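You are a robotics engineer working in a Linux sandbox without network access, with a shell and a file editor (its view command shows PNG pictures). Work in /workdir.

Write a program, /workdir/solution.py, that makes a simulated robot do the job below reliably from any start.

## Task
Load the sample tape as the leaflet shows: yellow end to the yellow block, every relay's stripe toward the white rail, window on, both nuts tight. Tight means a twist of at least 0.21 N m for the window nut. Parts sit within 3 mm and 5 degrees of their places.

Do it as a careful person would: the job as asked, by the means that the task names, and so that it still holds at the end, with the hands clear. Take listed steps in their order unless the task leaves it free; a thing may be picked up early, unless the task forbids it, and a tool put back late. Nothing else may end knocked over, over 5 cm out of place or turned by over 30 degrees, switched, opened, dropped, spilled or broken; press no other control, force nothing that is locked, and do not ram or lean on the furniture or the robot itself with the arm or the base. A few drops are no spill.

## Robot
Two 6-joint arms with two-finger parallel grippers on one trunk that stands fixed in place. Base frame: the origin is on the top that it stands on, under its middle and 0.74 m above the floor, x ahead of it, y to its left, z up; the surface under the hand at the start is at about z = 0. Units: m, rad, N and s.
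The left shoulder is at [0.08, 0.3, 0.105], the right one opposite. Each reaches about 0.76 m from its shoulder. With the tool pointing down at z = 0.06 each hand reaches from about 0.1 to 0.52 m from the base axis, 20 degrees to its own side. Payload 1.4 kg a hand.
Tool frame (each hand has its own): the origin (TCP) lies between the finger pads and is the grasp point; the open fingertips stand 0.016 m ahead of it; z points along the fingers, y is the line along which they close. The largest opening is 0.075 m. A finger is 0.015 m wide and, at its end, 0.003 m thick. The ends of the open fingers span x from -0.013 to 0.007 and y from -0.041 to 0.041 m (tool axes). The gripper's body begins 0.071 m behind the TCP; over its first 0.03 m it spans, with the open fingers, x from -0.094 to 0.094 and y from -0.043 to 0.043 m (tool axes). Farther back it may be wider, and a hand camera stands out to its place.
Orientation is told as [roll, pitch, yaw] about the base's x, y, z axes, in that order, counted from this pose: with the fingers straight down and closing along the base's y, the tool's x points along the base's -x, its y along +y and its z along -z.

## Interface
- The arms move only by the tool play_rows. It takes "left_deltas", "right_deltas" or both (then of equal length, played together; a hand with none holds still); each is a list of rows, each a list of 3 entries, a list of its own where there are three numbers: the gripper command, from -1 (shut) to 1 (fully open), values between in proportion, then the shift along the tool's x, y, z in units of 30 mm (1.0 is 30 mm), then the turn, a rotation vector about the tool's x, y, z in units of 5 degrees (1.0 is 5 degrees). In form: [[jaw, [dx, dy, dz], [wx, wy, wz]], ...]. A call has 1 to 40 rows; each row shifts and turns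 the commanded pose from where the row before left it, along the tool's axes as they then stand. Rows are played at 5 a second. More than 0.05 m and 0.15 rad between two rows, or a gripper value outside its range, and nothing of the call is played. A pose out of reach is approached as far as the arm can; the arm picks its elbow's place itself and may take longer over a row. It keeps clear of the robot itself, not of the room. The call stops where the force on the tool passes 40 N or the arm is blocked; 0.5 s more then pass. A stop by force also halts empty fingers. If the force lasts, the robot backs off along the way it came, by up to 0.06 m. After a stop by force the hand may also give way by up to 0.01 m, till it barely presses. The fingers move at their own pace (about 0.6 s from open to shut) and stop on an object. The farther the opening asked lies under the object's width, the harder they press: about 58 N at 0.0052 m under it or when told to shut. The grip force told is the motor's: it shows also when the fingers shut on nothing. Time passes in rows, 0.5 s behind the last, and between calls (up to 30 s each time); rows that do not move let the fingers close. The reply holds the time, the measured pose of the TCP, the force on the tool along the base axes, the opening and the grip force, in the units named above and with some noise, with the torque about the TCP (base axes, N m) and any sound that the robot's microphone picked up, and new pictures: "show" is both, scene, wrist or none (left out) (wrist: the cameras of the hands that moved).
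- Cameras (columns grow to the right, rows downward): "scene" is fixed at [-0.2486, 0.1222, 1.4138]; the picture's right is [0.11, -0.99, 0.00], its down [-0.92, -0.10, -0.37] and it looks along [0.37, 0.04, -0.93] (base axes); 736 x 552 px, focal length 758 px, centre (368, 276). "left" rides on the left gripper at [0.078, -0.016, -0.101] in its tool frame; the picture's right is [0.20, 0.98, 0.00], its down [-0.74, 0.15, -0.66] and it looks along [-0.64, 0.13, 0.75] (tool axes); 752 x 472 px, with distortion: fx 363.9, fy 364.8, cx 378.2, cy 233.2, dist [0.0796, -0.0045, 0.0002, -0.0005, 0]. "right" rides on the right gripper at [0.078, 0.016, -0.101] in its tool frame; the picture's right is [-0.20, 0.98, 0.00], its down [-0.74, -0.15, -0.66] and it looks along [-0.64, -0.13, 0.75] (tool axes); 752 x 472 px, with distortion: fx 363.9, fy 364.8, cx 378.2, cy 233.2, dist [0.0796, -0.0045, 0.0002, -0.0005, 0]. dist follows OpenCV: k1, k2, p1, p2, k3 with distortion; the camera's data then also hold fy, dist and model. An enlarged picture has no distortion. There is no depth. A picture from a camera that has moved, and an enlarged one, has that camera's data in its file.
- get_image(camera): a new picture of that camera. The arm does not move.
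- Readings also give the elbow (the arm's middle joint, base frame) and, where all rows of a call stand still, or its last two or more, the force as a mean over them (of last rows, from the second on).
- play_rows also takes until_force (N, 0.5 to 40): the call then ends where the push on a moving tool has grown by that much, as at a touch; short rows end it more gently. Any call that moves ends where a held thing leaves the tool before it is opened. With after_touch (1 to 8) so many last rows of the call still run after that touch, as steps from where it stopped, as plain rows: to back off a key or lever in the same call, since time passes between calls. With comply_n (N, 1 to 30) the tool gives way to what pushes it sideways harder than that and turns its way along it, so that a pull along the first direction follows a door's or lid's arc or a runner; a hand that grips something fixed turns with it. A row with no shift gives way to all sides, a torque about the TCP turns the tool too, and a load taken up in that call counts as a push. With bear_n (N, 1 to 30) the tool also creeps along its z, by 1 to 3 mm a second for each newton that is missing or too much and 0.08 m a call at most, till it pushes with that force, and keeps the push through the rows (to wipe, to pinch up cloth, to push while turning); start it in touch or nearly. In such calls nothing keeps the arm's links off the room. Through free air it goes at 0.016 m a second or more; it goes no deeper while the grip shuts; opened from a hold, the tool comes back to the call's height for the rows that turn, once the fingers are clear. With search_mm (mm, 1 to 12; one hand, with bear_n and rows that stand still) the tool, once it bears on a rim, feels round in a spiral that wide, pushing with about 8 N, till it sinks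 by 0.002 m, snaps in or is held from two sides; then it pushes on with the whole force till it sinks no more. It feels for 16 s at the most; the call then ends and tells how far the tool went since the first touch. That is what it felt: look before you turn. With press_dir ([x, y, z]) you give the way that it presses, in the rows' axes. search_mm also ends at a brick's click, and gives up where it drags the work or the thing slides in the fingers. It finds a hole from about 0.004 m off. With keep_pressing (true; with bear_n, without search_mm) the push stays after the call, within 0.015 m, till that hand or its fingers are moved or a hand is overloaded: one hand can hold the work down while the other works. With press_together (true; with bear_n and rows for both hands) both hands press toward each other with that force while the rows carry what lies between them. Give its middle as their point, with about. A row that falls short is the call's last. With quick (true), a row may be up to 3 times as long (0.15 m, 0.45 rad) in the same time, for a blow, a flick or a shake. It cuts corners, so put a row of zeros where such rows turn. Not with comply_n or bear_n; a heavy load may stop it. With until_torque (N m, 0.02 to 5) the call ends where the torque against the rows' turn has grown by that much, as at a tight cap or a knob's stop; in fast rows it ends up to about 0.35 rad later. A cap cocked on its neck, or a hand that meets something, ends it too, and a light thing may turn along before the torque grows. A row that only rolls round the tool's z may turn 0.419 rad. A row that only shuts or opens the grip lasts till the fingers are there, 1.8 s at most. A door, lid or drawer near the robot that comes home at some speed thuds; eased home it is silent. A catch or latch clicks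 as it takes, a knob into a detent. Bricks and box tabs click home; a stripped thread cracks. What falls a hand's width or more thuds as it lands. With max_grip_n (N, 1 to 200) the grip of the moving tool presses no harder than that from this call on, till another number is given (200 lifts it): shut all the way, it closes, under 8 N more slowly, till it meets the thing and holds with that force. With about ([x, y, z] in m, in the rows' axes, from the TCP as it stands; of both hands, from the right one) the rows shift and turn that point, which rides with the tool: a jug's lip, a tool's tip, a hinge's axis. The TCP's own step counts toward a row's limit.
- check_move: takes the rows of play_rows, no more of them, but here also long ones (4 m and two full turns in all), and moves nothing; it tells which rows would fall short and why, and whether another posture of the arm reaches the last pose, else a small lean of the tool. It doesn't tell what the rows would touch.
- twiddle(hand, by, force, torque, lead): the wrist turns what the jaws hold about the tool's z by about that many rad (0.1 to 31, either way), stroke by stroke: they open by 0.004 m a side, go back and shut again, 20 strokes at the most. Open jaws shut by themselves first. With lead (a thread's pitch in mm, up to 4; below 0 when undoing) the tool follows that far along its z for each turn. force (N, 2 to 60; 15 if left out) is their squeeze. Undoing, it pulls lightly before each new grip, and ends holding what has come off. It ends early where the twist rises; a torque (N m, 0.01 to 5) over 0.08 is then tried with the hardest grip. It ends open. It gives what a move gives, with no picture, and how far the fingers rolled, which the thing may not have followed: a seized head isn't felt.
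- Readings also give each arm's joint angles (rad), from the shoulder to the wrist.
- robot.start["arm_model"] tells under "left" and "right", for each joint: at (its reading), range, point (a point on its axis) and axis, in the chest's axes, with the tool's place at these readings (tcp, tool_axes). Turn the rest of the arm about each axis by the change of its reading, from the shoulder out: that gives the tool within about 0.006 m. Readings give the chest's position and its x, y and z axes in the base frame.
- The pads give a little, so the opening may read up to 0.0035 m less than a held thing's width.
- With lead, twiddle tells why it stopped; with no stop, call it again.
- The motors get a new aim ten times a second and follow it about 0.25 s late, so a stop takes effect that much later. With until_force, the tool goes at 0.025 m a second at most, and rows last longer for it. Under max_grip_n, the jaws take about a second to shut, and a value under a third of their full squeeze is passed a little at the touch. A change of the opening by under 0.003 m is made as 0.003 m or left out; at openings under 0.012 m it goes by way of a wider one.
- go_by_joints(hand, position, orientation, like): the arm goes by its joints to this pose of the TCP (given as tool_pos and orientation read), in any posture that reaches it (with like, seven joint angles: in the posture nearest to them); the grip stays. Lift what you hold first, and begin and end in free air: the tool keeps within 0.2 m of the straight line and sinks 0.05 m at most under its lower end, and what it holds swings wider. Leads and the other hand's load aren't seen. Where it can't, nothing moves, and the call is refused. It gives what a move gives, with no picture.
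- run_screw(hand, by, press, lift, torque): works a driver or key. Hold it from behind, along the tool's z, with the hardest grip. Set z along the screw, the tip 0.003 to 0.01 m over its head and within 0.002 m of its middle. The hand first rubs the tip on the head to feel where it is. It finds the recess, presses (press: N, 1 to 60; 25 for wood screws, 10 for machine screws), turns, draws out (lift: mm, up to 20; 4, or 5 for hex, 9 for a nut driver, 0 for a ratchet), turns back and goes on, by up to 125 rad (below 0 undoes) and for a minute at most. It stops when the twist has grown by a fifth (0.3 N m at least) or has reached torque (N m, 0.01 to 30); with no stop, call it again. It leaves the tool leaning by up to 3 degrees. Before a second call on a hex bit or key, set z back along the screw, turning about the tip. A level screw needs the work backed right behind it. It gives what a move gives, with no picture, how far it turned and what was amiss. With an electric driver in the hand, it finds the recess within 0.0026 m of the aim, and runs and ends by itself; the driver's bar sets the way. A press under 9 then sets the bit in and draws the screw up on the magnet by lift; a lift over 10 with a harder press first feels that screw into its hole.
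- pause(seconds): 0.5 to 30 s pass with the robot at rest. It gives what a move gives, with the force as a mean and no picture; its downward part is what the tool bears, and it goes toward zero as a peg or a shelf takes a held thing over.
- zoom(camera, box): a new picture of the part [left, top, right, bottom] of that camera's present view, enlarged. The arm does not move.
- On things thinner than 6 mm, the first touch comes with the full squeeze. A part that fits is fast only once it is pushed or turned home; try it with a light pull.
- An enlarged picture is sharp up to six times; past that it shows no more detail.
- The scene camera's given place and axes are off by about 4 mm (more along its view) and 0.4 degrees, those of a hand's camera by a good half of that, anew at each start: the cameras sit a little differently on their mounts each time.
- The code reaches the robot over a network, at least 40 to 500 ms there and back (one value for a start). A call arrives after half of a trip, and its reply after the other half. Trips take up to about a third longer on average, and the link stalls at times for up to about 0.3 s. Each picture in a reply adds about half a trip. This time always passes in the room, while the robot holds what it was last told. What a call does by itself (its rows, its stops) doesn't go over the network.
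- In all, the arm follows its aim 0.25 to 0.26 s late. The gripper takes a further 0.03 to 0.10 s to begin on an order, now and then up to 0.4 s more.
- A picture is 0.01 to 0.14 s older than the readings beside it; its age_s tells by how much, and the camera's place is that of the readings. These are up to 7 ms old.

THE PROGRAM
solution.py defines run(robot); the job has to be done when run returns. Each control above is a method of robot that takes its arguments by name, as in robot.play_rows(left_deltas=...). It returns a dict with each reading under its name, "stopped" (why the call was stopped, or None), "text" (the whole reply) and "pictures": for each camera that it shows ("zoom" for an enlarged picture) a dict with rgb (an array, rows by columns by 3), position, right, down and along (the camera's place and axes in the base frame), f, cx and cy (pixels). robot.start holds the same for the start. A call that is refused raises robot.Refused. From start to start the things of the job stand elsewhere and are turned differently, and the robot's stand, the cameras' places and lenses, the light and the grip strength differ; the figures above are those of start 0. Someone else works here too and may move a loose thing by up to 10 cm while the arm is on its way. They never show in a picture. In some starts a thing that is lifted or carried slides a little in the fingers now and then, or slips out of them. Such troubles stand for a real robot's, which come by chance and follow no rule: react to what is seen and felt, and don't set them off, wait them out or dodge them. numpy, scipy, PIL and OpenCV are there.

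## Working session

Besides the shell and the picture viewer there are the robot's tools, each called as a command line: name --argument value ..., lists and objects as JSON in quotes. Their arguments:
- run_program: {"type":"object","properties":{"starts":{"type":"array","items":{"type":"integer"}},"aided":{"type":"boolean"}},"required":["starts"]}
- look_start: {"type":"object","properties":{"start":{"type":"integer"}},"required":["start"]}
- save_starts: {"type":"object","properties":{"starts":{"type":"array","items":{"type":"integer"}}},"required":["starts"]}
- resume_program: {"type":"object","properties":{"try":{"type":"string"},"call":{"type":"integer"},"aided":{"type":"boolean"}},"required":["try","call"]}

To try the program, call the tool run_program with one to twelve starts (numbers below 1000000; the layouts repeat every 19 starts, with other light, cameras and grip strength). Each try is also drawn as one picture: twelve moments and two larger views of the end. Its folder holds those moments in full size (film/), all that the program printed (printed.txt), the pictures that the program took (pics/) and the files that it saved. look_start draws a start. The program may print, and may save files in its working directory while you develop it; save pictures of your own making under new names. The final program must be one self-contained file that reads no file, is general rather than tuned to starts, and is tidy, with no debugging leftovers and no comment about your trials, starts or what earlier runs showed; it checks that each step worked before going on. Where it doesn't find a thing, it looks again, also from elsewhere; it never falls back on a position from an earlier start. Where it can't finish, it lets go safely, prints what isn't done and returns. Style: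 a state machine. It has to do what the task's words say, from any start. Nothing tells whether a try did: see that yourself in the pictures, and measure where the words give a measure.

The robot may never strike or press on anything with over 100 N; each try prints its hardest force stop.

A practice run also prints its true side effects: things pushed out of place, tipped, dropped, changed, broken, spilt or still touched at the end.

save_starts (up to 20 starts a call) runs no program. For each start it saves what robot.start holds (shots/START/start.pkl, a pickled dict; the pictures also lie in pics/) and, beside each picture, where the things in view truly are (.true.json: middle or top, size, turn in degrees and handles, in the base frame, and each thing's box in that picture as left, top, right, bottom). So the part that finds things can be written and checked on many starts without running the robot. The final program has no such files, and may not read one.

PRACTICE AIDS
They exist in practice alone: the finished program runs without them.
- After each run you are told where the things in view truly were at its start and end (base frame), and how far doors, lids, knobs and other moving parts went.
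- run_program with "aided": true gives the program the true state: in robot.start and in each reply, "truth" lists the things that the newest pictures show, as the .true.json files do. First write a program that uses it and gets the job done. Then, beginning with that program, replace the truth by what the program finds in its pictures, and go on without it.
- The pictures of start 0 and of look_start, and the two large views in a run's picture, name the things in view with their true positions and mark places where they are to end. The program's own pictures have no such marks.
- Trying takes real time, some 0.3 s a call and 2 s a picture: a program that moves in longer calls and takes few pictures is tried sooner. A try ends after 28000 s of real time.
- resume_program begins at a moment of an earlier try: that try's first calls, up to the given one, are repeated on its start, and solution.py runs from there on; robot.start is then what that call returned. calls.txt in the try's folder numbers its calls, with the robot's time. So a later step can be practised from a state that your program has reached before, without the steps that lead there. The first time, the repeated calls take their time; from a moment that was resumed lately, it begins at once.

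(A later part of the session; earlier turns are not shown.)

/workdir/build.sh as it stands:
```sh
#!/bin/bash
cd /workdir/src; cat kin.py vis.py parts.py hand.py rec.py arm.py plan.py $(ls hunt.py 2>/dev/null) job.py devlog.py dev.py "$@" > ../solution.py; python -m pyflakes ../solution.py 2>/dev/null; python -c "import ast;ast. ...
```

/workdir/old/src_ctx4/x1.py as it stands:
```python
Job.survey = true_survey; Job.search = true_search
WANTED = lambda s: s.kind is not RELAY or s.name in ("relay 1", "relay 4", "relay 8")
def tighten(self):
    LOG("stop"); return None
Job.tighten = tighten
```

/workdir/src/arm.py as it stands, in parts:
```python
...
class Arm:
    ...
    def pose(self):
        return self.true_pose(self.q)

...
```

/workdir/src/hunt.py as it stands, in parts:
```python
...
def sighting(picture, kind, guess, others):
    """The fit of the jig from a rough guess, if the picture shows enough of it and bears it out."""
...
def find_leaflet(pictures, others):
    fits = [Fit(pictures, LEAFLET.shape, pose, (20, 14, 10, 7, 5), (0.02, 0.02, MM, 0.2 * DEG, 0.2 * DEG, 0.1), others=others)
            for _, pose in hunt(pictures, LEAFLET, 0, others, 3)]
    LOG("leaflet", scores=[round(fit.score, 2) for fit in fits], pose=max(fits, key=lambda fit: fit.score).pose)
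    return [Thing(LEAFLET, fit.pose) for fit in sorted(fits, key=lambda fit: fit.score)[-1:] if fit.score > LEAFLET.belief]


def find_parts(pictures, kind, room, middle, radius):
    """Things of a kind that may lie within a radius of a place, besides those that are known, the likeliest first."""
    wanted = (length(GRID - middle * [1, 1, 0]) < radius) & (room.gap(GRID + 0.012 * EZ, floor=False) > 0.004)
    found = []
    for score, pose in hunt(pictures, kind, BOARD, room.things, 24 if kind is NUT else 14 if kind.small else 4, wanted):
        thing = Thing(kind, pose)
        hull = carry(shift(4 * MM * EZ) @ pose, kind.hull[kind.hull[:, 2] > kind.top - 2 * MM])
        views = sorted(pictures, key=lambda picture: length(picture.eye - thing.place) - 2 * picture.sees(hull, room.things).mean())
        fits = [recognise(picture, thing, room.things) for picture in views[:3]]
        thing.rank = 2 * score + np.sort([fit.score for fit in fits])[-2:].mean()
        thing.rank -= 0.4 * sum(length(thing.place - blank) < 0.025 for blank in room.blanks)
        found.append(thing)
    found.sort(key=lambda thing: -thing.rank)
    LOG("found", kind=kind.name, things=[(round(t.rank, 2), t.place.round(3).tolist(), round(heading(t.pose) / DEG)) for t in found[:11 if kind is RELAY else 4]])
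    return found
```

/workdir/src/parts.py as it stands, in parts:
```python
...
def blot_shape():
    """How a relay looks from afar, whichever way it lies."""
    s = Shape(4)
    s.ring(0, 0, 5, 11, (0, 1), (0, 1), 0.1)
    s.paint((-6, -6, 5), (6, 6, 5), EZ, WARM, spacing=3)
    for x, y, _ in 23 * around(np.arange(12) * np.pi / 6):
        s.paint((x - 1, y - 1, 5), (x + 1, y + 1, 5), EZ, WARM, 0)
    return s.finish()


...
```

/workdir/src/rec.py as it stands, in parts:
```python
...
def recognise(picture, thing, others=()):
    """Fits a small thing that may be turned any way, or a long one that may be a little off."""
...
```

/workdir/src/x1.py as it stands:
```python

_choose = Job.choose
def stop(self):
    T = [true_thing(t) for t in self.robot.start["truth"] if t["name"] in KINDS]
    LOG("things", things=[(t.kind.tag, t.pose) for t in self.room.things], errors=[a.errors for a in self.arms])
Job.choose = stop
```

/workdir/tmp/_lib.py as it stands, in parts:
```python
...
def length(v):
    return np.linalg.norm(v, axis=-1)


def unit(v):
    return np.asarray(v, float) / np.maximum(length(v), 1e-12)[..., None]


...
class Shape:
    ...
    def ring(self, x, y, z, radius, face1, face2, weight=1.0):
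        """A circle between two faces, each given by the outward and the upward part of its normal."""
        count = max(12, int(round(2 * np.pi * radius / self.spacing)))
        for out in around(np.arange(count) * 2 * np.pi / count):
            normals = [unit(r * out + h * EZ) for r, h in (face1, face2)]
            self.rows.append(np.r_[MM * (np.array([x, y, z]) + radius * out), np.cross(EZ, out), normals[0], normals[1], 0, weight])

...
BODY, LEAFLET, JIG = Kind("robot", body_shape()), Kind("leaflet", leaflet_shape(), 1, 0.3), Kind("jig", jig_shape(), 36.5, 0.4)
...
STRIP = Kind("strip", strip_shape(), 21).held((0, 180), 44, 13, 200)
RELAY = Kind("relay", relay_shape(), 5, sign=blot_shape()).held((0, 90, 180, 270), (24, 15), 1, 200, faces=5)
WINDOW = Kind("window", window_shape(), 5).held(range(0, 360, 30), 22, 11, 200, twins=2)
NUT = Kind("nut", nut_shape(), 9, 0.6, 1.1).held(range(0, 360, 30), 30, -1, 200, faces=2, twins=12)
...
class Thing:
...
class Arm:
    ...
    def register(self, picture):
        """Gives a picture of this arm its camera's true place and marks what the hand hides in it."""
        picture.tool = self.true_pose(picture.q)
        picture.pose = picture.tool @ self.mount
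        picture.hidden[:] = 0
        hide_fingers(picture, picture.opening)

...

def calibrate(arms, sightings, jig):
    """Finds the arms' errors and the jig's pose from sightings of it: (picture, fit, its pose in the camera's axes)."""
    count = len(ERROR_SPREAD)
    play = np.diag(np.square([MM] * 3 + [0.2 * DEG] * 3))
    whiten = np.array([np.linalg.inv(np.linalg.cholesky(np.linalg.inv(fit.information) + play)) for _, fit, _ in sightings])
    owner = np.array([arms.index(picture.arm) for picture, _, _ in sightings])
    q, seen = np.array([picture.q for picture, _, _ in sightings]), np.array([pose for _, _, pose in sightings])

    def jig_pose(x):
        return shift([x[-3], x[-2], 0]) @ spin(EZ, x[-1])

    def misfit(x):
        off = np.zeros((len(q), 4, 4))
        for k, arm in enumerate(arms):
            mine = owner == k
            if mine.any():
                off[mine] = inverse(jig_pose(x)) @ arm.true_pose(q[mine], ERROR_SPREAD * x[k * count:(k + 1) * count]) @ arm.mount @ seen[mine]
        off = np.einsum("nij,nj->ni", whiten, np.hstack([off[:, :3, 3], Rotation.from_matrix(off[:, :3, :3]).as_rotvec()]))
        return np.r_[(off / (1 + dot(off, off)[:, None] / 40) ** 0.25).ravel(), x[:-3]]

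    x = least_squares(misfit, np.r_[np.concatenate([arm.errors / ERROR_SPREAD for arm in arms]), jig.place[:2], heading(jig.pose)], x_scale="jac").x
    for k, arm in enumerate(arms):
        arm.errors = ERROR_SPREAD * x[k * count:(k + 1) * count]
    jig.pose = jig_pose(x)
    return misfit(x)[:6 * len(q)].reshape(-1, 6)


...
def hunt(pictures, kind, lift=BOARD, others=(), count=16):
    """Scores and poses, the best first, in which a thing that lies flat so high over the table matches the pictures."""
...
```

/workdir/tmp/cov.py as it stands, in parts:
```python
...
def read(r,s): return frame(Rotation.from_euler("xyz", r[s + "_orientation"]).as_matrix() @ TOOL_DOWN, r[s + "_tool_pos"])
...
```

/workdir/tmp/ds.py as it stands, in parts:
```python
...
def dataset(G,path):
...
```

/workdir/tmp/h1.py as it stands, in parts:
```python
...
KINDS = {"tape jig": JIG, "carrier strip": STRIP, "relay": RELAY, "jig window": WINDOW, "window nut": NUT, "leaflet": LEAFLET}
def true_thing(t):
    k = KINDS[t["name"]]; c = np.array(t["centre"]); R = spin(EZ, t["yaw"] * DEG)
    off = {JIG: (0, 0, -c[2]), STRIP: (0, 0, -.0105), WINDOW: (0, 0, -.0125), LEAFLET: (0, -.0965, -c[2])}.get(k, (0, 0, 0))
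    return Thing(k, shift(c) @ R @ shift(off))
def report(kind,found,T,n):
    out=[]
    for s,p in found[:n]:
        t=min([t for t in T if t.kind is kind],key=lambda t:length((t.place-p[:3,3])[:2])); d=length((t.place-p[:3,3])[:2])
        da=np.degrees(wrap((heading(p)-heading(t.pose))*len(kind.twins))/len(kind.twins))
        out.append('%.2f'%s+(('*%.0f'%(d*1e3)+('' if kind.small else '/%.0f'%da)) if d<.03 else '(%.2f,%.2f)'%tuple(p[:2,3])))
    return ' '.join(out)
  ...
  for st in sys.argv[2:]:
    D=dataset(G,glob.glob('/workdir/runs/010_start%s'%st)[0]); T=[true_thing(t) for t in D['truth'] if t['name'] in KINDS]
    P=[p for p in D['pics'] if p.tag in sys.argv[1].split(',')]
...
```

```bash
cd /workdir/tmp; cat > h5.py <<'E'
from h1 import *
import _lib
_lib.LOG=lambda what,**kw: print('  ',what,{k:v for k,v in kw.items() if k!='pose'}) if what!='found' else None
for st in sys.argv[1:]:
    D=dataset(G,glob.glob('/workdir/runs/010_start%s'%st)[0]); T=[true_thing(t) for t in D['truth'] if t['name'] in KINDS]
    P=[p for p in D['pics'] if p.tag[:6]=='survey']; room=D['room']; print('==',st); t=time.time()
    g=hunt(P,JIG,0,room.things,1)[0][1]; S=list(filter(None,(sighting(p,JIG,g,room.things) for p in P))); print('sightings',[round(f.score,2) for f in S],'%.0fs'%(time.time()-t))
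    jig=Thing(JIG,g); calibrate(list(D['arms'].values()),S,jig); [p.arm.register(p) for p in P]
    room.things+=[jig]+find_leaflet(P,room.things); print(report(LEAFLET,[(0,room.things[-1].pose)],T,1))
    for kind,n in((STRIP,1),(WINDOW,1),(RELAY,8),(NUT,2)):
        t=time.time(); f=find_parts(P,kind,room,jig.place,.68); room.things+=f[:n]; print(kind.name,report(kind,[(x.rank,x.pose) for x in f],T,n+2),'%.0fs'%(time.time()-t))
E
python h5.py 0 3 5 > h1a.txt 2>&1 & python h5.py 10 12 15 > h1b.txt 2>&1; wait; cat h1a.txt h1b.txt
```

```text
== 0
sightings [np.float64(0.75), np.float64(0.7), np.float64(0.68), np.float64(0.75), np.float64(0.74), np.float64(0.75), np.float64(0.75), np.float64(0.64), np.float64(0.64), np.float64(0.79), np.float64(0.77)] 14s
   calibrate {'n': 11, 'rms': np.float64(0.7435207782520683), 'worst': np.float64(1.9779135978754618)}
   leaflet {'scores': [0.76, 0.58, 0.61]}
0.00*3/-1
strip 1.58*4/-0 1.05(0.12,0.50) 1.00(0.17,0.88) 11s
window 1.81*4/-1 1.34(0.31,0.62) 1.24(0.20,0.61) 12s
relay 1.20*2 1.20*5 1.14*5 1.11*8 1.09*3 0.95*21 0.91(0.46,0.20) 0.88*6 0.85(0.07,0.89) 0.84*6 25s
nut 1.26*5 0.96(0.20,0.56) 0.90(0.23,0.88) 0.89(0.11,0.87) 33s
== 3
sightings [np.float64(0.74), np.float64(0.73), np.float64(0.75), np.float64(0.69), np.float64(0.73), np.float64(0.75), np.float64(0.69), np.float64(0.67), np.float64(0.72), np.float64(0.77), np.float64(0.78), np.float64(0.74), np.float64(0.74)] 14s
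   calibrate {'n': 13, 'rms': np.float64(0.8376465486108051), 'worst': np.float64(2.8922086236615194)}
   leaflet {'scores': [0.79, 0.59, 0.58]}
0.00*5/0
strip 1.70*5/-2 1.02(0.26,0.77) 0.95(0.20,0.77) 11s
window 1.92*7/2 1.43(0.20,0.53) 1.39(0.19,0.41) 12s
relay 1.22*4 1.21*3 1.20*3 1.19*8 1.18*5 1.17*5 1.15*4 1.14*8 0.96(0.72,-0.35) 0.88(0.31,0.77) 25s
nut 1.41*3 1.35*8 1.04(0.42,0.61) 0.94(0.38,-0.09) 35s
== 5
sightings [np.float64(0.79), np.float64(0.75), np.float64(0.71), np.float64(0.78), np.float64(0.79), np.float64(0.76), np.float64(0.75), np.float64(0.67), np.float64(0.65), np.float64(0.79), np.float64(0.78), np.float64(0.72)] 12s
   calibrate {'n': 12, 'rms': np.float64(0.8900734462767907), 'worst': np.float64(2.3098435995166122)}
   leaflet {'scores': [0.8, 0.65, 0.6]}
0.00*5/0
strip 1.35*4/2 1.03(0.26,0.47) 0.69(0.18,-0.11) 11s
window 1.82*8/0 1.35(0.43,0.65) 1.32(0.41,0.55) 10s
relay 1.23*5 1.21*3 1.19*4 1.19*4 1.16*8 1.16*5 1.15*5 1.03*1 0.88(0.72,-0.13) 0.65(0.26,0.87) 24s
nut 1.46*3 1.07*1 0.95(0.10,0.87) 0.92(0.52,0.72) 30s
== 10
sightings [np.float64(0.69), np.float64(0.77), np.float64(0.76), np.float64(0.71), np.float64(0.62), np.float64(0.66), np.float64(0.66), np.float64(0.62), np.float64(0.66), np.float64(0.68), np.float64(0.74), np.float64(0.6), np.float64(0.6)] 15s
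   calibrate {'n': 13, 'rms': np.float64(0.7824616761081933), 'worst': np.float64(3.840596280406382)}
   leaflet {'scores': [0.77, 0.56, 0.55]}
0.00*11/-1
strip 1.54*11/0 0.73(0.40,0.27) 0.62(0.43,-0.25) 12s
window 1.99*16/-2 1.42(0.40,0.20) 1.41(0.41,0.32) 11s
relay 1.24*3 1.21*7 1.21*12 1.20*9 1.19*10 1.18*10 1.13*9 1.12*11 1.00(0.73,-0.53) 0.99(0.67,-0.53) 25s
nut 1.57*3 1.30*3 0.87(0.40,0.30) 0.86(0.31,-0.77) 33s
== 12
sightings [np.float64(0.74), np.float64(0.73), np.float64(0.75), np.float64(0.77), np.float64(0.79), np.float64(0.73), np.float64(0.69), np.float64(0.71), np.float64(0.81), np.float64(0.79), np.float64(0.79), np.float64(0.74)] 14s
   calibrate {'n': 12, 'rms': np.float64(0.791777256098566), 'worst': np.float64(2.184767051083528)}
   leaflet {'scores': [0.8, 0.53, 0.61]}
0.00*7/-0
strip 1.61*4/1 1.00(0.23,0.78) 0.94(0.34,0.78) 11s
window 1.94*6/1 1.58(0.44,0.29) 1.39(0.43,0.40) 12s
relay 1.25*6 1.22*6 1.21*8 1.19*3 1.19*4 1.18*3 1.14*5 1.12*5 0.78(0.42,0.78) 0.70(0.34,0.77) 24s
nut 1.64*5 1.48*2 1.05(0.61,-0.18) 0.89(0.24,0.78) 33s
== 15
sightings [np.float64(0.61), np.float64(0.63), np.float64(0.73), np.float64(0.77), np.float64(0.65), np.float64(0.61), np.float64(0.69), np.float64(0.74), np.float64(0.74), np.float64(0.78), np.float64(0.72), np.float64(0.7)] 13s
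   calibrate {'n': 12, 'rms': np.float64(0.7087009241997155), 'worst': np.float64(1.8404259676713142)}
   leaflet {'scores': [0.84, 0.63, 0.56]}
0.00*3/-1
strip 1.59*3/-2 1.02(0.23,0.68) 0.93(0.31,0.68) 11s
window 1.93*3/-1 1.38(0.41,0.48) 1.37(0.43,0.37) 11s
relay 1.22*9 1.20*2 1.18*1 1.18*11 1.16*9 1.15*10 1.13*4 1.10*3 1.02(0.71,-0.39) 0.61(0.41,0.68) 25s
nut 1.52*5 1.44*4 0.99(0.21,0.69) 0.94(0.32,0.69) 34s
```

```bash
cd /workdir; python - <<'E'
p='/workdir/src/hunt.py'; s=open(p).read()
s=s.replace('''        fits = [recognise(picture, thing, room.things) for picture in views[:3]]
        thing.rank = 2 * score + np.sort([fit.score for fit in fits])[-2:].mean()
''','''        fits = [(recognise(picture, thing, room.things), unit(thing.place - picture.eye)) for picture in views[:3]]
        scores = [fit.score * (length(np.cross(fit.pose[:3, 3] - thing.place, ray)) < 0.012 + kind.size / 6) for fit, ray in fits]
        thing.rank = 2 * score + np.sort(scores)[-2:].mean()
''')
open(p,'w').write(s)
p='/workdir/src/parts.py'; s=open(p).read()
s=s.replace('s.ring(0, 0, 5, 11, (0, 1), (0, 1), 0.1)','s.ring(0, 0, 5, 11, (0, 1), (0, 1), 0.05)')
open(p,'w').write(s)
E
./build.sh x2.py
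```

```text
(no output)
```

run_program --starts '[0,1,3,4,6,7,9,10,11,12,15,17]' --aided true

```text
start 0: the simulator could not run this start; take another

start 1: the simulator could not run this start; take another

start 3: the program ran to its end; ended at 2600 s after 970 calls; force stops 0; side effects: none; picture: runs/018_start3/film.png
truly, at the start (base frame, m): tape jig middle [0.262, 0.131, 0.029], turned -108.0 degrees; carrier strip middle [0.434, 0.533, 0.019], turned -97.0 degrees; relay middle [0.384, 0.251, 0.009], turned -75.0 degrees; relay middle [0.189, -0.231, 0.013], turned 88.0 degrees; relay middle [0.474, -0.166, 0.013], turned -122.0 degrees; relay middle [0.385, -0.082, 0.017], turned 120.0 degrees; relay middle [0.342, -0.143, 0.017], turned -98.0 degrees; relay middle [0.34, -0.209, 0.017], turned -170.0 degrees; relay middle [0.209, -0.124, 0.017], turned -90.0 degrees; jig window middle [0.187, 0.464, 0.018], turned 85.0 degrees; window nut middle [0.462, 0.084, 0.009], turned -47.0 degrees; window nut middle [0.248, -0.323, 0.012], turned 100.0 degrees; relay kit board middle [0.331, -0.175, 0.004], turned -92.0 degrees; window kit board middle [0.341, 0.474, 0.004], turned -88.0 degrees; leaflet middle [0.605, 0.097, 0.133], turned -90.0 degrees; anti-static t-shirt middle [0.602, 0.573, 0.044], its own corners (two of the hem, then the upper outer ends) [[0.508, 0.564, 0.004], [0.613, 0.592, 0.002], [0.521, 0.443, 0.012], [0.532, 0.632, 0.001]], the middle of its top edge [0.712, 0.54, 0.005], 12% lying open
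truly, at the end (base frame, m): tape jig middle [0.262, 0.131, 0.029], turned -108.0 degrees; carrier strip middle [0.262, 0.13, 0.027], turned -108.0 degrees; relay middle [0.288, 0.21, 0.027], turned -108.0 degrees; relay middle [0.33, 0.005, 0.012], turned 180.0 degrees; relay middle [0.251, 0.096, 0.027], turned -107.0 degrees; relay middle [0.244, 0.073, 0.027], turned -108.0 degrees; relay middle [0.281, 0.187, 0.027], turned -108.0 degrees; relay middle [0.265, 0.141, 0.027], turned -108.0 degrees; relay middle [0.258, 0.118, 0.027], turned -108.0 degrees; relay middle [0.273, 0.165, 0.027], turned -108.0 degrees; jig window middle [0.187, 0.464, 0.018], turned 85.0 degrees; window nut middle [0.462, 0.084, 0.009], turned -47.0 degrees; window nut middle [0.248, -0.323, 0.012], turned 100.0 degrees; window kit board middle [0.341, 0.474, 0.004], turned -88.0 degrees; relay kit board middle [0.331, -0.175, 0.004], turned -92.0 degrees; anti-static t-shirt middle [0.602, 0.573, 0.044], its own corners (two of the hem, then the upper outer ends) [[0.508, 0.564, 0.004], [0.613, 0.592, 0.002], [0.521, 0.443, 0.012], [0.532, 0.632, 0.001]], the middle of its top edge [0.712, 0.54, 0.005], 12% lying open
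truly, parts that move: heat sealer arm turns from 0 (shut) to 22 (open) degrees: -0 at the start, -0 to -0 on the way, -0 at the end
Not done: relay 8, the window, the nut at the yellow block, the nut at the black block.

start 4: the simulator could not run this start; take another

start 6: the simulator could not run this start; take another

start 7: the simulator could not run this start; take another

start 9: the simulator could not run this start; take another

start 10: the simulator could not run this start; take another

start 11: the program ran to its end; ended at 1927 s after 978 calls; force stops 0; side effects: none; picture: runs/018_start11/film.png
truly, at the start (base frame, m): tape jig middle [0.298, 0.231, 0.029], turned -86.0 degrees; carrier strip middle [0.202, 0.545, 0.017], turned 166.0 degrees; relay middle [0.196, 0.347, 0.009], turned -27.0 degrees; relay middle [0.176, -0.145, 0.008], turned -8.0 degrees; relay middle [0.27, -0.032, 0.017], turned 19.0 degrees; relay middle [0.265, -0.172, 0.017], turned -8.0 degrees; relay middle [0.151, 0.135, 0.009], turned -94.0 degrees; relay middle [0.34, -0.042, 0.017], turned -98.0 degrees; relay middle [0.337, -0.108, 0.017], turned -170.0 degrees; relay middle [0.385, -0.254, 0.009], turned -32.0 degrees; jig window middle [0.39, 0.587, 0.021], turned 89.0 degrees; window nut middle [0.533, -0.05, 0.009], turned 96.0 degrees; window nut middle [0.534, -0.104, 0.009], turned 24.0 degrees; leaflet middle [0.598, 0.235, 0.133], turned -90.0 degrees; relay kit board middle [0.328, -0.075, 0.004], turned -92.0 degrees; window kit board middle [0.347, 0.555, 0.004], turned -92.0 degrees
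truly, at the end (base frame, m): tape jig middle [0.298, 0.231, 0.029], turned -86.0 degrees; carrier strip middle [0.299, 0.23, 0.027], turned -86.0 degrees; relay middle [0.294, 0.314, 0.027], turned -86.0 degrees; relay middle [0.301, 0.194, 0.027], turned -88.0 degrees; relay middle [0.296, 0.266, 0.027], turned -86.0 degrees; relay middle [0.302, 0.17, 0.027], turned -86.0 degrees; relay middle [0.294, 0.289, 0.027], turned -86.0 degrees; relay middle [0.297, 0.242, 0.027], turned -88.0 degrees; relay middle [0.299, 0.218, 0.027], turned -86.0 degrees; relay middle [0.304, 0.147, 0.027], turned -85.0 degrees; jig window middle [0.298, 0.23, 0.05], turned 94.0 degrees; window nut middle [0.29, 0.352, 0.051], turned -150.0 degrees; window nut middle [0.306, 0.109, 0.051], turned 73.0 degrees; window kit board middle [0.347, 0.555, 0.004], turned -92.0 degrees; leaflet middle [0.598, 0.235, 0.133], turned -90.0 degrees; relay kit board middle [0.328, -0.075, 0.004], turned -92.0 degrees
Trying again after this: no hand can take the relay
Trying again after this: no hand can take the relay
Trying again after this: no hand can take the relay
Trying again after this: right arm: out of reach
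The tape is loaded, the window is on and both nuts are tight.

start 12: the simulator could not run this start; take another

start 15: the simulator could not run this start; take another

start 17: the simulator could not run this start; take another
```

```bash
cd /workdir; ls -d runs/018*; for d in runs/018*; do echo $d $(ls $d | tr '\n' ' ') $(du -sh $d | cut -f1); done; df -h . | tail -1; free -m; cat /sys/fs/cgroup/memory.max /sys/fs/cgroup/memory.peak /sys/fs/cgroup/memory.events 2>/dev/null
```

```text
runs/018_start0
runs/018_start1
runs/018_start10
runs/018_start11
runs/018_start12
runs/018_start15
runs/018_start17
runs/018_start3
runs/018_start4
runs/018_start6
runs/018_start7
runs/018_start9
runs/018_start0 log.pkl pics printed.txt solution.py 16M
runs/018_start1 log.pkl pics printed.txt solution.py 29M
runs/018_start10 log.pkl pics printed.txt solution.py 29M
runs/018_start11 calls.txt film film.png log.pkl pics printed.txt solution.py 209M
runs/018_start12 log.pkl pics printed.txt solution.py 14M
runs/018_start15 log.pkl pics printed.txt solution.py 27M
runs/018_start17 log.pkl pics printed.txt solution.py 26M
runs/018_start3 calls.txt film film.png log.pkl pics printed.txt solution.py 388M
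runs/018_start4 log.pkl pics printed.txt solution.py 27M
runs/018_start6 log.pkl pics printed.txt solution.py 19M
runs/018_start7 log.pkl pics printed.txt solution.py 27M
runs/018_start9 log.pkl pics printed.txt solution.py 30M
/dev/vda        252G  4.5G   77G   6% /
               total        used        free      shared  buff/cache   available
Mem:            3984         336        3537          13         336        3648
Swap:              0           0           0
```

```bash
cd /workdir; for s in 0 1 4 6 12; do echo "== $s"; cat runs/018_start$s/printed.txt | tail -3; ls runs/018_start$s/pics | wc -l; (cd tmp; python show.py 18_$s | tail -3 | cut -c1-160); done; ls -la --time-style=full-iso runs/018_start*/log.pkl | awk '{print $5,$7,$9}'; dmesg 2>/dev/null | tail -15
```

```text
== 0
34
0 0s  survey
15 21s mount score=0.87 off[-0.7 -0.5 3.6|0.3 0.1 -0.0]
== 1
54
40 65s mount score=0.90 off[-1.9 -0.1 4.5|-0.1 -0.1 -0.0]
52 84s  gauge
52 84s calibrate n=13 rms=1.06 worst=3.52 (263 99 0 y-89 t0)
== 4
54
40 70s mount score=0.50 off[-1.9 -3.3 1.9|-0.1 0.2 -0.1]
52 103s  gauge
52 103s calibrate n=13 rms=0.98 worst=2.29 (287 231 0 y-90 t0)
== 6
34
0 0s  survey
15 25s mount score=0.86 off[0.3 0.1 3.4|0.2 0.1 0.0]
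== 12
30
0 0s  survey
15 20s mount score=0.86 off[-5.2 -0.7 1.8|0.2 0.1 -0.2]
8243381 03:58:53.842974396 runs/018_start0/log.pkl
14620229 04:13:01.003005359 runs/018_start1/log.pkl
14664723 04:12:59.023005287 runs/018_start10/log.pkl
108336245 05:02:18.599113457 runs/018_start11/log.pkl
7196621 03:59:17.898975275 runs/018_start12/log.pkl
13280616 04:12:57.203005220 runs/018_start15/log.pkl
13134105 04:13:02.427005411 runs/018_start17/log.pkl
201429537 05:17:38.019147061 runs/018_start3/log.pkl
13557978 04:19:43.647020076 runs/018_start4/log.pkl
9329523 03:58:53.846974396 runs/018_start6/log.pkl
13309061 04:19:43.739020079 runs/018_start7/log.pkl
14803273 04:13:02.371005409 runs/018_start9/log.pkl
```

```bash
cd /workdir/tmp; /usr/bin/time -v python h5.py 3 2>&1 | grep -E "Maximum res|Elapsed"; python show.py 18_3 0 100 | cut -c1-260 | grep -v -E "^[0-9]+ [0-9]+s step" | head -40; python show.py 18_3 | grep -c " search"; python show.py 18_3 420 | grep -v -E "^[0-9]+ [0-9]+s step" | cut -c1-200 | head -70
```

```text
0 0s  survey
15 23s mount score=0.86 off[0.3 -2.1 1.3|0.1 0.0 -0.0]
40 70s mount score=0.87 off[0.9 1.5 -2.3|-0.3 -0.2 0.1]
52 134s  gauge
52 134s calibrate n=14 rms=1.08 worst=5.52 (264 126 0 y-108 t0)
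52 134s leaflet scores=[0.8, 0.58, 0.59] (509 91 0 y-91 t0)
54 151s calibrate n=15 rms=1.10 worst=5.71 (264 125 0 y-108 t0)
57 163s calibrate n=16 rms=1.08 worst=5.84 (264 126 0 y-108 t0)
59 172s calibrate n=17 rms=1.13 worst=6.23 (265 126 0 y-108 t0)
61 181s calibrate n=18 rms=1.13 worst=6.28 (265 126 0 y-108 t0)
63 188s calibrate n=19 rms=1.15 worst=6.31 (265 127 0 y-108 t0)
65 195s calibrate n=20 rms=1.13 worst=6.43 (265 127 0 y-108 t0)
69 214s calibrate n=21 rms=1.16 worst=6.44 (265 127 0 y-108 t0)
72 226s calibrate n=22 rms=1.16 worst=6.44 (265 127 0 y-108 t0)
74 236s calibrate n=23 rms=1.19 worst=6.44 (265 127 0 y-108 t0)
76 246s calibrate n=24 rms=1.19 worst=6.44 (265 127 0 y-108 t0)
78 254s calibrate n=25 rms=1.18 worst=6.44 (265 127 0 y-108 t0)
80 261s calibrate n=26 rms=1.17 worst=6.44 (265 127 0 y-108 t0)
80 261s calibrate n=26 rms=1.17 worst=6.44 (265 127 0 y-108 t0)
80 261s  take_stock
80 261s leaflet scores=[0.78, 0.57, 0.57] (511 93 0 y-90 t0)
80 261s found strip things=[(np.float64(1.68), [0.435, 0.525, 0.004], -99), (np.float64(1.02), [0.255, 0.771, 0.004], 177), (np.float64(0.94), [0.204, 0.774, 0.004], 177), (np.float64(0.93), [0.33, 0.765, 0.004], -3)]
80 261s found window things=[(np.float64(1.95), [0.192, 0.462, 0.004], 84), (np.float64(1.46), [0.186, 0.411, 0.004], 84), (np.float64(1.42), [0.198, 0.525, 0.004], 84), (np.float64(1.39), [0.183, 0.36, 0.004], 84)]
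80 261s found relay things=[(np.float64(1.2), [0.339, -0.147, 0.012], 0), (np.float64(1.18), [0.339, -0.207, 0.012], 0), (np.float64(1.18), [0.207, -0.129, 0.012], 0), (np.float64(1.18), [0.267, -0.282, 0.012], 0), (np.float64(1.15), [0.471, -0.171, 0.012], 0)
80 261s found nut things=[(np.float64(1.44), [0.462, 0.081, 0.013], 0), (np.float64(1.38), [0.249, -0.33, 0.013], 0), (np.float64(0.98), [0.321, 0.768, 0.013], 0), (np.float64(0.93), [0.378, -0.09, 0.013], 0)]
80 261s  choose
80 261s  inspect
82 296s  STRIP (436 528 4 y-97 t1) score=0.87 inspect
82 296s  approach
82 296s plan left choice=(0, 1, 23) cost=0.73 rest=None
84 299s  STRIP (438 526 3 y-97 t2) score=0.88 approach
84 299s  grasp
89 308s closed opening=43.0 width=44.0 off[-0.6 0.9 -1.2|-0.8 0.2 -0.1]
91 309s  STRIP (439 526 31 y-97 t2) score=0.88 held off[-1.6 -0.0 -0.7|-0.4 0.3 -0.4]
91 309s  bring
93 315s  STRIP (218 141 71 y-108 t1) score=0.90 held off[-1.6 -0.0 -0.8|-0.3 0.3 -0.4]
94 315s  JIG (266 127 -1 y-108 t0) score=0.67 wide
94 315s  insert
100 324s  STRIP (266 127 41 y-109 t1) score=0.90 held off[-1.7 0.0 -0.8|-0.3 0.2 -0.4]
100 324s  JIG (266 128 -1 y-108 t0) score=0.61 site off[-0.6 0.1 0.0|0.0 -0.0 -0.0]
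26
420 948s  FILLED_JIG (265 125 -1 y-108 t0) score=0.69 wide
420 948s  STRIP (265 125 15 y-108 t0) score=0.75 pockets off[0.1 0.2 15.8|-0.1 -0.0 0.1]
421 948s  RELAY (246 69 30 y-108 t1) score=0.85 check off[-1.0 -1.1 4.0|0.0 -0.4 -0.4] right_way=True
421 948s  choose
421 948s  survey
470 1048s  take_stock
470 1048s leaflet scores=[0.77, 0.6, 0.56] (511 94 -0 y-90 t0)
470 1048s found window things=[(np.float64(1.94), [0.192, 0.459, 0.004], 84), (np.float64(1.46), [0.195, 0.51, 0.004], 84), (np.float64(1.38), [0.186, 0.387, 0.004], 87), (np.float64(1.14), [0.243, 0.
470 1048s found relay things=[(np.float64(0.61), [0.33, 0.0, 0.012], 0), (np.float64(0.52), [0.306, 0.765, 0.012], 0), (np.float64(0.49), [0.375, 0.762, 0.012], 0), (np.float64(0.48), [0.483, 0.756, 0
470 1048s found nut things=[(np.float64(1.43), [0.462, 0.081, 0.013], 0), (np.float64(1.35), [0.249, -0.33, 0.013], 0), (np.float64(1.03), [0.324, 0.771, 0.013], 0), (np.float64(0.93), [0.351, 0.768, 
470 1048s  choose
470 1048s  inspect
472 1084s  RELAY (331 2 12 y180 t90) score=0.34 inspect
472 1084s  search
478 1094s found relay things=[(np.float64(0.65), [0.33, 0.0, 0.012], 0), (np.float64(0.19), [0.444, 0.069, 0.012], 0), (np.float64(0.18), [0.507, -0.051, 0.012], 0), (np.float64(0.11), [0.507, 0.078, 
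478 1094s  inspect
480 1119s  RELAY (332 3 14 y-180 t91) score=0.78 inspect
480 1119s  approach
480 1119s plan right choice=(1, 3, 3) cost=3.07 rest(230 -80 12 y-120 t15)
482 1128s  RELAY (332 0 10 y179 t90) score=0.34 approach
482 1128s  inspect
484 1133s  RELAY (335 -3 25 y95 t78) score=0.51 inspect
484 1133s  approach
484 1133s plan left choice=(0, 3, 3) cost=2.86 rest(130 100 12 y150 t15)
487 1148s  RELAY (314 -5 23 y23 t91) score=0.57 approach
487 1148s  approach
487 1148s plan left choice=(0, 0, 5) cost=5.71 rest(230 -80 8 y0 t90)
489 1156s  RELAY (331 3 13 y-180 t91) score=0.82 approach
489 1156s  approach
489 1156s plan right choice=(1, 3, 3) cost=3.57 rest(230 -80 12 y-120 t15)
492 1170s  RELAY (330 2 10 y180 t90) score=0.34 approach
492 1170s  inspect
494 1175s  RELAY (331 1 13 y-180 t90) score=0.35 inspect
494 1175s  search
500 1183s found relay things=[(np.float64(0.57), [0.333, 0.003, 0.012], 0), (np.float64(0.15), [0.333, -0.018, 0.012], 0), (np.float64(0.13), [0.453, 0.06, 0.012], 0), (np.float64(0.08), [0.51, 0.006,
500 1183s  inspect
502 1209s  RELAY (332 2 12 y-180 t90) score=0.50 inspect
502 1209s  search
508 1218s found relay things=[(np.float64(0.24), [0.333, 0.003, 0.012], 0), (np.float64(0.17), [0.51, -0.012, 0.012], 0), (np.float64(0.15), [0.51, 0.009, 0.012], 0), (np.float64(0.15), [0.51, 0.081, 
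508 1218s  inspect
510 1243s  RELAY (331 2 15 y-0 t90) score=0.29 inspect
510 1243s  search
510 1243s  choose
510 1243s  survey
560 1348s  take_stock
560 1348s leaflet scores=[0.81, 0.6, 0.58] (510 93 -0 y-90 t0)
560 1348s found window things=[(np.float64(1.94), [0.192, 0.468, 0.004], 84), (np.float64(1.64), [0.189, 0.417, 0.004], 87), (np.float64(1.47), [0.198, 0.525, 0.004], 84), (np.float64(1.18), [0.183, 0
560 1348s found relay things=[(np.float64(0.35), [0.348, 0.762, 0.012], 0), (np.float64(0.32), [0.33, 0.0, 0.012], 0), (np.float64(0.32), [0.72, -0.138, 0.012], 0), (np.float64(0.3), [0.741, -0.138, 0
560 1348s found nut things=[(np.float64(1.5), [0.462, 0.081, 0.013], 0), (np.float64(1.35), [0.249, -0.33, 0.013], 0), (np.float64(0.91), [0.225, 0.768, 0.013], 0), (np.float64(0.86), [0.57, 0.516, 0.
560 1348s  choose
560 1348s  inspect
563 1388s  RELAY (380 772 -2 y-94 t56) score=0.16 inspect
563 1388s  search
569 1396s found relay things=[(np.float64(0.34), [0.198, 0.78, 0.012], 0), (np.float64(0.29), [0.423, 0.762, 0.012], 0), (np.float64(0.27), [0.393, 0.762, 0.012], 0), (np.float64(0.2), [0.222, 0.768, 
569 1396s  inspect
571 1424s  RELAY (196 787 35 y-179 t122) score=0.16 inspect
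571 1424s  search
577 1432s found relay things=[(np.float64(0.5), [0.273, 0.771, 0.012], 0), (np.float64(0.47), [0.279, 0.792, 0.012], 0), (np.float64(0.31), [0.054, 0.78, 0.012], 0), (np.float64(0.3), [0.249, 0.78, 0.
577 1432s  inspect
579 1459s  RELAY (283 772 -25 y-0 t0) score=0.04 inspect
579 1459s  search
579 1459s  choose
579 1459s  survey
628 1556s  take_stock
628 1556s leaflet scores=[0.78, 0.58, 0.58] (511 93 0 y-90 t0)
628 1556s found window things=[(np.float64(1.94), [0.192, 0.468, 0.004], 84), (np.float64(1.61), [0.189, 0.417, 0.004], 87), (np.float64(1.44), [0.198, 0.525, 0.004], 84), (np.float64(1.38), [0.183, 0
628 1556s found relay things=[(np.float64(0.54), [0.402, 0.768, 0.012], 0), (np.float64(0.32), [0.354, 0.762, 0.012], 0), (np.float64(0.3), [0.72, -0.171, 0.012], 0), (np.float64(0.27), [0.723, 0.414,
628 1556s found nut things=[(np.float64(1.47), [0.462, 0.081, 0.013], 0), (np.float64(1.37), [0.249, -0.33, 0.013], 0), (np.float64(0.9), [0.318, 0.765, 0.013], 0), (np.float64(0.88), [0.348, 0.765, 0
628 1556s  choose
628 1556s  inspect
```

```bash
cd /workdir/tmp; python show.py 18_3 100 420 | grep -E "plan|trouble|search|found|inspect$|set_down" | cut -c1-120 | tail -32; python show.py -p 18_3 472,480,482,484,487,510 3 0.62
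```

```text
227 531s plan right choice=(1, 2, 23) cost=0.52 rest=None
229 540s  inspect
231 542s  RELAY (353 -140 20 y-100 t0) score=0.01 inspect
231 542s  search
237 550s found relay things=[(np.float64(1.15), [0.384, -0.06, 0.012], 0), (np.float64(0.92), [0.384, -0.081, 0.012], 0)
237 550s  inspect
239 572s  RELAY (388 -62 17 y-86 t1) score=0.79 inspect
239 572s plan left choice=(0, 0, 23) cost=0.59 rest=None
273 626s  inspect
276 638s  RELAY (339 -211 15 y-170 t0) score=0.83 inspect
276 638s plan right choice=(1, 2, 23) cost=0.38 rest=None
306 685s  inspect
309 693s  RELAY (475 -168 10 y-123 t25) score=0.81 inspect
309 693s plan right choice=(1, 2, 22) cost=1.24 rest=None
344 748s  inspect
346 754s  RELAY (188 -235 16 y88 t25) score=0.83 inspect
346 754s plan right choice=(1, 3, 4) cost=5.90 rest(330 -0 12 y180 t90)
356 778s  set_down
364 794s  inspect
366 797s  RELAY (331 1 13 y180 t90) score=0.35 inspect
366 797s  search
372 805s found relay things=[(np.float64(0.64), [0.333, 0.003, 0.012], 0), (np.float64(0.54), [0.333, -0.018, 0.012], 0)
372 805s  inspect
374 832s  RELAY (331 2 12 y-180 t90) score=0.49 inspect
374 832s  search
380 842s found relay things=[(np.float64(0.64), [0.333, 0.0, 0.012], 0), (np.float64(0.28), [0.51, 0.081, 0.012], 0), (n
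380 842s  inspect
382 869s  RELAY (331 1 13 y180 t90) score=0.35 inspect
382 869s  search
382 869s  inspect
384 873s  RELAY (268 -276 17 y-8 t0) score=0.79 inspect
384 873s plan right choice=(1, 3, 0) cost=0.57 rest=None
```

View /workdir/tmp/a.png

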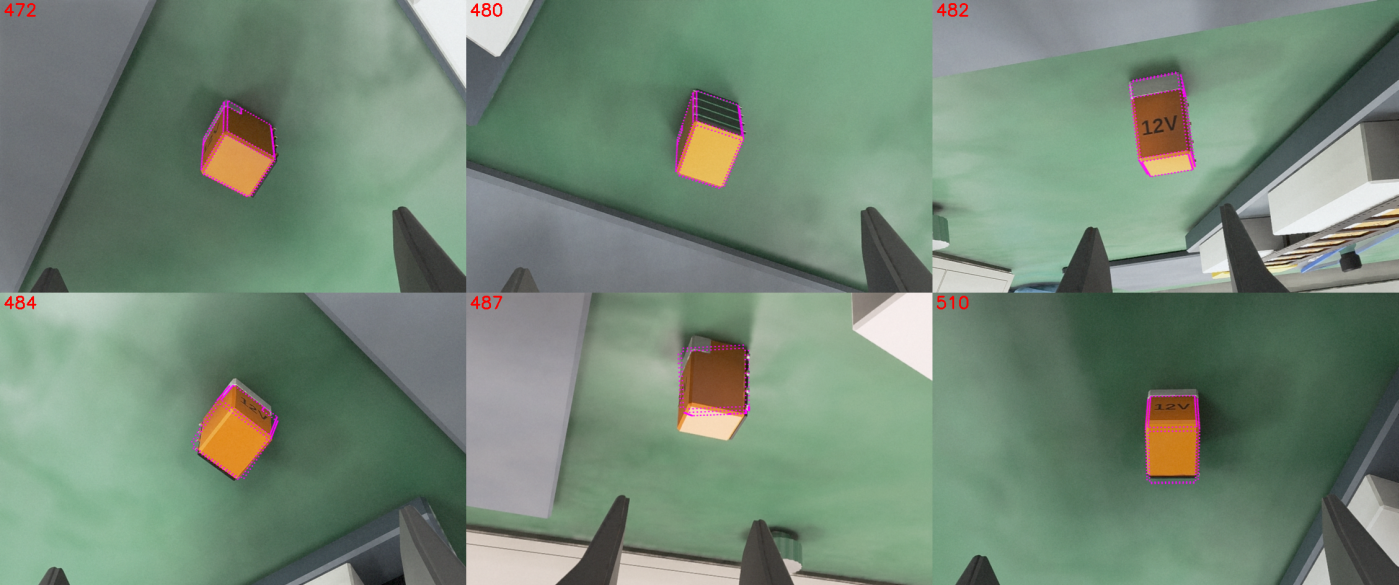

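```bash
cd /workdir/tmp; python show.py 18_11 | grep -E "plan|trouble|search|inspect$|set_down|survey|pull|stopped|#" | grep -v "s  inspect" | cut -c1-170; sed -n 90,151p ../src/kin.py
```

```text
0 0s  survey
80 263s  STRIP (174 550 9 y167 t4) score=0.91 inspect
80 263s plan left choice=(0, 0, 0) cost=0.12 rest=None
119 330s  RELAY (175 351 13 y-26 t0) score=0.79 inspect
119 330s plan left choice=(0, 1, 2) cost=2.72 rest(130 -0 8 y-60 t0)
121 334s plan left choice=(0, 1, 20) cost=3.33 rest(270 40 8 y-90 t15)
123 338s plan left choice=(0, 0, 0) cost=inf rest=None
123 338s trouble no hand can take the relay
127 344s  RELAY (175 351 13 y-26 t1) score=0.79 inspect
127 344s plan left choice=(0, 1, 2) cost=2.68 rest(130 -0 8 y-60 t0)
129 349s plan left choice=(0, 1, 20) cost=3.31 rest(270 40 8 y-90 t15)
131 353s plan left choice=(0, 0, 0) cost=inf rest=None
131 353s trouble no hand can take the relay
135 359s  RELAY (175 351 12 y-26 t1) score=0.79 inspect
135 359s plan left choice=(0, 1, 2) cost=2.70 rest(130 -0 8 y-60 t0)
137 364s plan left choice=(0, 1, 20) cost=3.33 rest(270 40 8 y-90 t15)
139 367s plan left choice=(0, 0, 0) cost=inf rest=None
139 367s trouble no hand can take the relay
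141 371s  survey
194 507s  RELAY (175 351 12 y-26 t1) score=0.79 inspect
194 507s plan left choice=(0, 1, 2) cost=2.72 rest(130 -0 8 y-60 t0)
196 511s plan left choice=(0, 1, 20) cost=3.35 rest(270 40 8 y-90 t15)
205 523s  set_down
212 541s  RELAY (277 36 22 y-95 t90) score=0.81 inspect
212 541s plan left choice=(0, 1, 3) cost=2.93 rest(130 0 12 y-60 t15)
214 547s plan left choice=(0, 1, 23) cost=0.40 rest=None
216 552s plan left choice=(0, 1, 3) cost=2.93 rest(130 0 12 y-60 t15)
218 557s plan right choice=(1, 3, 8) cost=5.07 rest(230 -100 12 y30 t90)
221 569s plan left choice=(0, 1, 23) cost=0.30 rest=None
224 579s plan left choice=(0, 1, 3) cost=2.93 rest(130 0 12 y-60 t15)
228 589s  RELAY (371 1 27 y-93 t90) score=0.80 inspect
228 589s plan right choice=(1, 1, 3) cost=2.98 rest(130 0 12 y-120 t15)
233 605s  RELAY (370 4 20 y-93 t90) score=0.77 inspect
233 605s plan left choice=(0, 1, 3) cost=3.45 rest(130 0 12 y-60 t15)
236 615s plan left choice=(0, 0, 22) cost=1.89 rest=None
240 627s  RELAY (369 1 22 y-93 t90) score=0.65 inspect
240 627s plan left choice=(0, 1, 3) cost=3.44 rest(130 0 12 y-60 t15)
242 634s plan left choice=(0, 0, 22) cost=1.89 rest=None
244 641s plan left choice=(0, 1, 3) cost=3.43 rest(130 0 12 y-60 t15)
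246 648s plan left choice=(0, 1, 23) cost=0.33 rest=None
248 652s plan left choice=(0, 1, 3) cost=3.43 rest(130 0 12 y-60 t15)
250 656s plan left choice=(0, 0, 22) cost=2.09 rest=None
252 663s plan left choice=(0, 1, 3) cost=3.43 rest(130 0 12 y-60 t15)
254 670s plan left choice=(0, 0, 22) cost=2.11 rest=None
256 677s plan left choice=(0, 1, 3) cost=3.43 rest(130 0 12 y-60 t15)
258 684s plan left choice=(0, 1, 22) cost=2.12 rest(170 60 8 y150 t0)
260 689s plan left choice=(0, 1, 3) cost=3.43 rest(130 0 12 y-60 t15)
262 693s plan left choice=(0, 0, 4) cost=5.39 rest(270 40 8 y0 t90)
264 700s plan left choice=(0, 1, 3) cost=3.43 rest(130 0 12 y-60 t15)
266 707s plan left choice=(0, 1, 22) cost=2.16 rest(170 60 8 y150 t0)
268 712s plan left choice=(0, 1, 3) cost=3.43 rest(130 0 12 y-60 t15)
270 716s plan left choice=(0, 0, 22) cost=2.11 rest=None
272 723s plan left choice=(0, 1, 3) cost=3.43 rest(130 0 12 y-60 t15)
281 739s  set_down
289 757s  RELAY (130 -1 17 y-60 t1) score=0.83 inspect
289 757s plan left choice=(0, 0, 0) cost=0.25 rest=None
322 798s  RELAY (137 139 13 y-92 t1) score=0.76 inspect
322 798s plan left choice=(0, 1, 0) cost=0.25 rest=None
356 844s  RELAY (260 -25 21 y21 t1) score=0.82 inspect
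356 844s plan left choice=(0, 0, 0) cost=0.28 rest=None
389 887s  RELAY (331 -32 20 y-96 t1) score=0.74 inspect
389 887s plan left choice=(0, 1, 23) cost=0.31 rest=None
424 937s  RELAY (331 -98 15 y-168 t0) score=0.59 inspect
424 937s plan left choice=(0, 1, 23) cost=0.38 rest=None
460 991s  RELAY (172 -140 10 y-157 t90) score=0.80 inspect
460 991s plan right choice=(1, 0, 20) cost=3.07 rest(170 60 8 y120 t15)
469 1010s  set_down
486 1042s  RELAY (164 58 14 y117 t1) score=0.77 inspect
486 1042s plan left choice=(0, 1, 0) cost=0.24 rest=None
522 1100s  RELAY (260 -164 17 y-6 t1) score=0.84 inspect
522 1100s plan right choice=(1, 0, 0) cost=1.87 rest(130 0 8 y0 t0)
531 1115s  set_down
540 1131s  RELAY (130 0 11 y-0 t0) score=0.81 inspect
540 1131s plan left choice=(0, 0, 0) cost=0.26 rest=None
576 1186s  RELAY (385 -241 9 y-30 t1) score=0.77 inspect
576 1186s plan right choice=(1, 1, 22) cost=0.81 rest=None
586 1207s trouble right arm: out of reach
586 1207s  set_down
597 1229s  RELAY (170 63 13 y-30 t1) score=0.75 inspect
597 1229s plan left choice=(0, 0, 0) cost=0.24 rest=None
631 1274s  WINDOW (358 599 9 y91 t1) score=0.84 inspect
631 1274s plan left choice=(0, 9, 23) cost=0.16 rest=None
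672 1336s  NUT (523 -35 10 y-0 t0) score=0.93 inspect
672 1336s plan right choice=(1, 2, 22) cost=2.20 rest(170 60 9 y0 t0)
682 1358s  set_down
693 1382s  NUT (169 65 14 y-0 t0) score=0.91 inspect
693 1382s plan left choice=(0, 7, 0) cost=0.11 rest=None
   #783 play_rows stopped in row 4 (left hand): the torque grew by the amount asked; the commanded pose is now the measured one left joints allow a turn about the tool's 
795 1596s pull twists=[0.18, 0.33, 0.31, 0.49, 0.38, 0.41, 0.5]
803 1608s  NUT (527 -90 11 y-0 t0) score=0.92 inspect
803 1608s plan right choice=(1, 1, 22) cost=2.17 rest(170 60 9 y30 t0)
813 1629s  set_down
823 1651s  NUT (170 64 14 y0 t0) score=0.91 inspect
823 1651s plan left choice=(0, 7, 0) cost=0.12 rest=None
   #913 play_rows stopped in row 14 (left hand): the torque grew by the amount asked; the commanded pose is now the measured one left joints allow a turn about the tool's
932 1872s pull twists=[0.22, 0.37, 0.35, 0.31, 0.35, 0.31, 0.37, 0.3, 0.28, 0.33, 0.39, 0.38, 0.44, 0.39]
951 1893s pull twists=[0.21, 0.34, 0.29, 0.29, 0.33, 0.45, 0.41, 0.38, 0.35, 0.26, 0.35, 0.32, 0.37, 0.52]
970 1914s pull twists=[0.21, 0.39, 0.36, 0.36, 0.34, 0.31, 0.35, 0.43, 0.38, 0.32, 0.26, 0.32, 0.32, 0.34]

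def offset(A, B):
    """The shift and the turn about the vertical from one pose to another."""
    return np.r_[B[:3, 3] - A[:3, 3], twist(B @ inverse(A))[5]]


def lean(T):
    """The angle between a pose's z axis and the vertical."""
    return np.arccos(np.clip(T[..., 2, 2], -1, 1))


def heading(T):
    return np.arctan2(T[..., 1, 0], T[..., 0, 0])


class Kinematics:
    """One arm: a vertical joint, three parallel ones, and two that meet in the wrist."""
    USED = [0, 1, 3, 4, 5, 6]

    def __init__(self, model, chest):
        self.q0 = np.array(model["at"])[self.USED]
        self.low, self.high = np.array(model["range"])[self.USED].T
        self.points = np.array(model["point"])[self.USED] + chest
        self.axes = unit(np.array(model["axis"])[self.USED])
        self.tool0 = frame(Rotation.from_matrix(np.array(model["tool_axes"]).T).as_matrix(), model["tcp"] + chest)
        p, a = self.points, self.axes
        along = np.linalg.lstsq(np.column_stack([a[4], -a[5]]), p[5] - p[4], rcond=None)[0]
        self.wrist0 = p[4] + along[0] * a[4]
        self.base = p[0] * [1, 1, 0]

    def links(self, q):
        links = [np.eye(4)]
        for k in range(6):
            links.append(links[-1] @ spin(self.axes[k], q[..., k] - self.q0[k], self.points[k]))
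        return links[1:]

    def tool(self, q):
        return self.links(q)[-1] @ self.tool0

    def joints(self, T):
        """Joint angles for a tool pose, without regard to their ranges. Too far away, the elbow is straight."""
        p, a, n = self.points, self.axes, self.axes[1]
        moved = T @ inverse(self.tool0)
        d1 = angle_about(a[0], self.wrist0 - p[0], carry(moved, self.wrist0) - p[0])
        d1 = wrap(self.q0[0] + d1) - self.q0[0]
        moved = spin(a[0], -d1, p[0]) @ moved
        roll = rotate(moved, a[5])
        pitch = angle_about(n, a[4], np.sign(a[4] @ np.cross(n, a[5])) * np.cross(n, roll))
        pitched = spin(n, pitch)
        reach = carry(moved, self.wrist0) - rotate(pitched, self.wrist0 - p[3]) - p[1]
        upper, fore = p[2] - p[1], p[3] - p[2]
        l1, l2, l3 = (length(np.cross(n, v)) for v in (upper, fore, reach))
        bend = angle_about(n, upper, fore)
        d3 = np.sign(bend) * np.arccos(np.clip((l3 * l3 - l1 * l1 - l2 * l2) / (2 * l1 * l2), -1, 1)) - bend
        d2 = angle_about(n, upper + rotate(spin(n, d3), fore), reach)
        d5 = angle_about(a[4], a[5], rotate(inverse(pitched), roll))
        d6 = angle_about(a[5], a[4], rotate(inverse(pitched @ spin(a[4], d5)) @ moved, a[4]))
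        return self.q0 + np.stack([d1, d2, d3, wrap(pitch - d2 - d3), d5, d6], -1)

    def margin(self, q):
        """How far the joint that is nearest to an end of its range is from it."""
        return np.minimum(q - self.low, self.high - q).min(-1)
```

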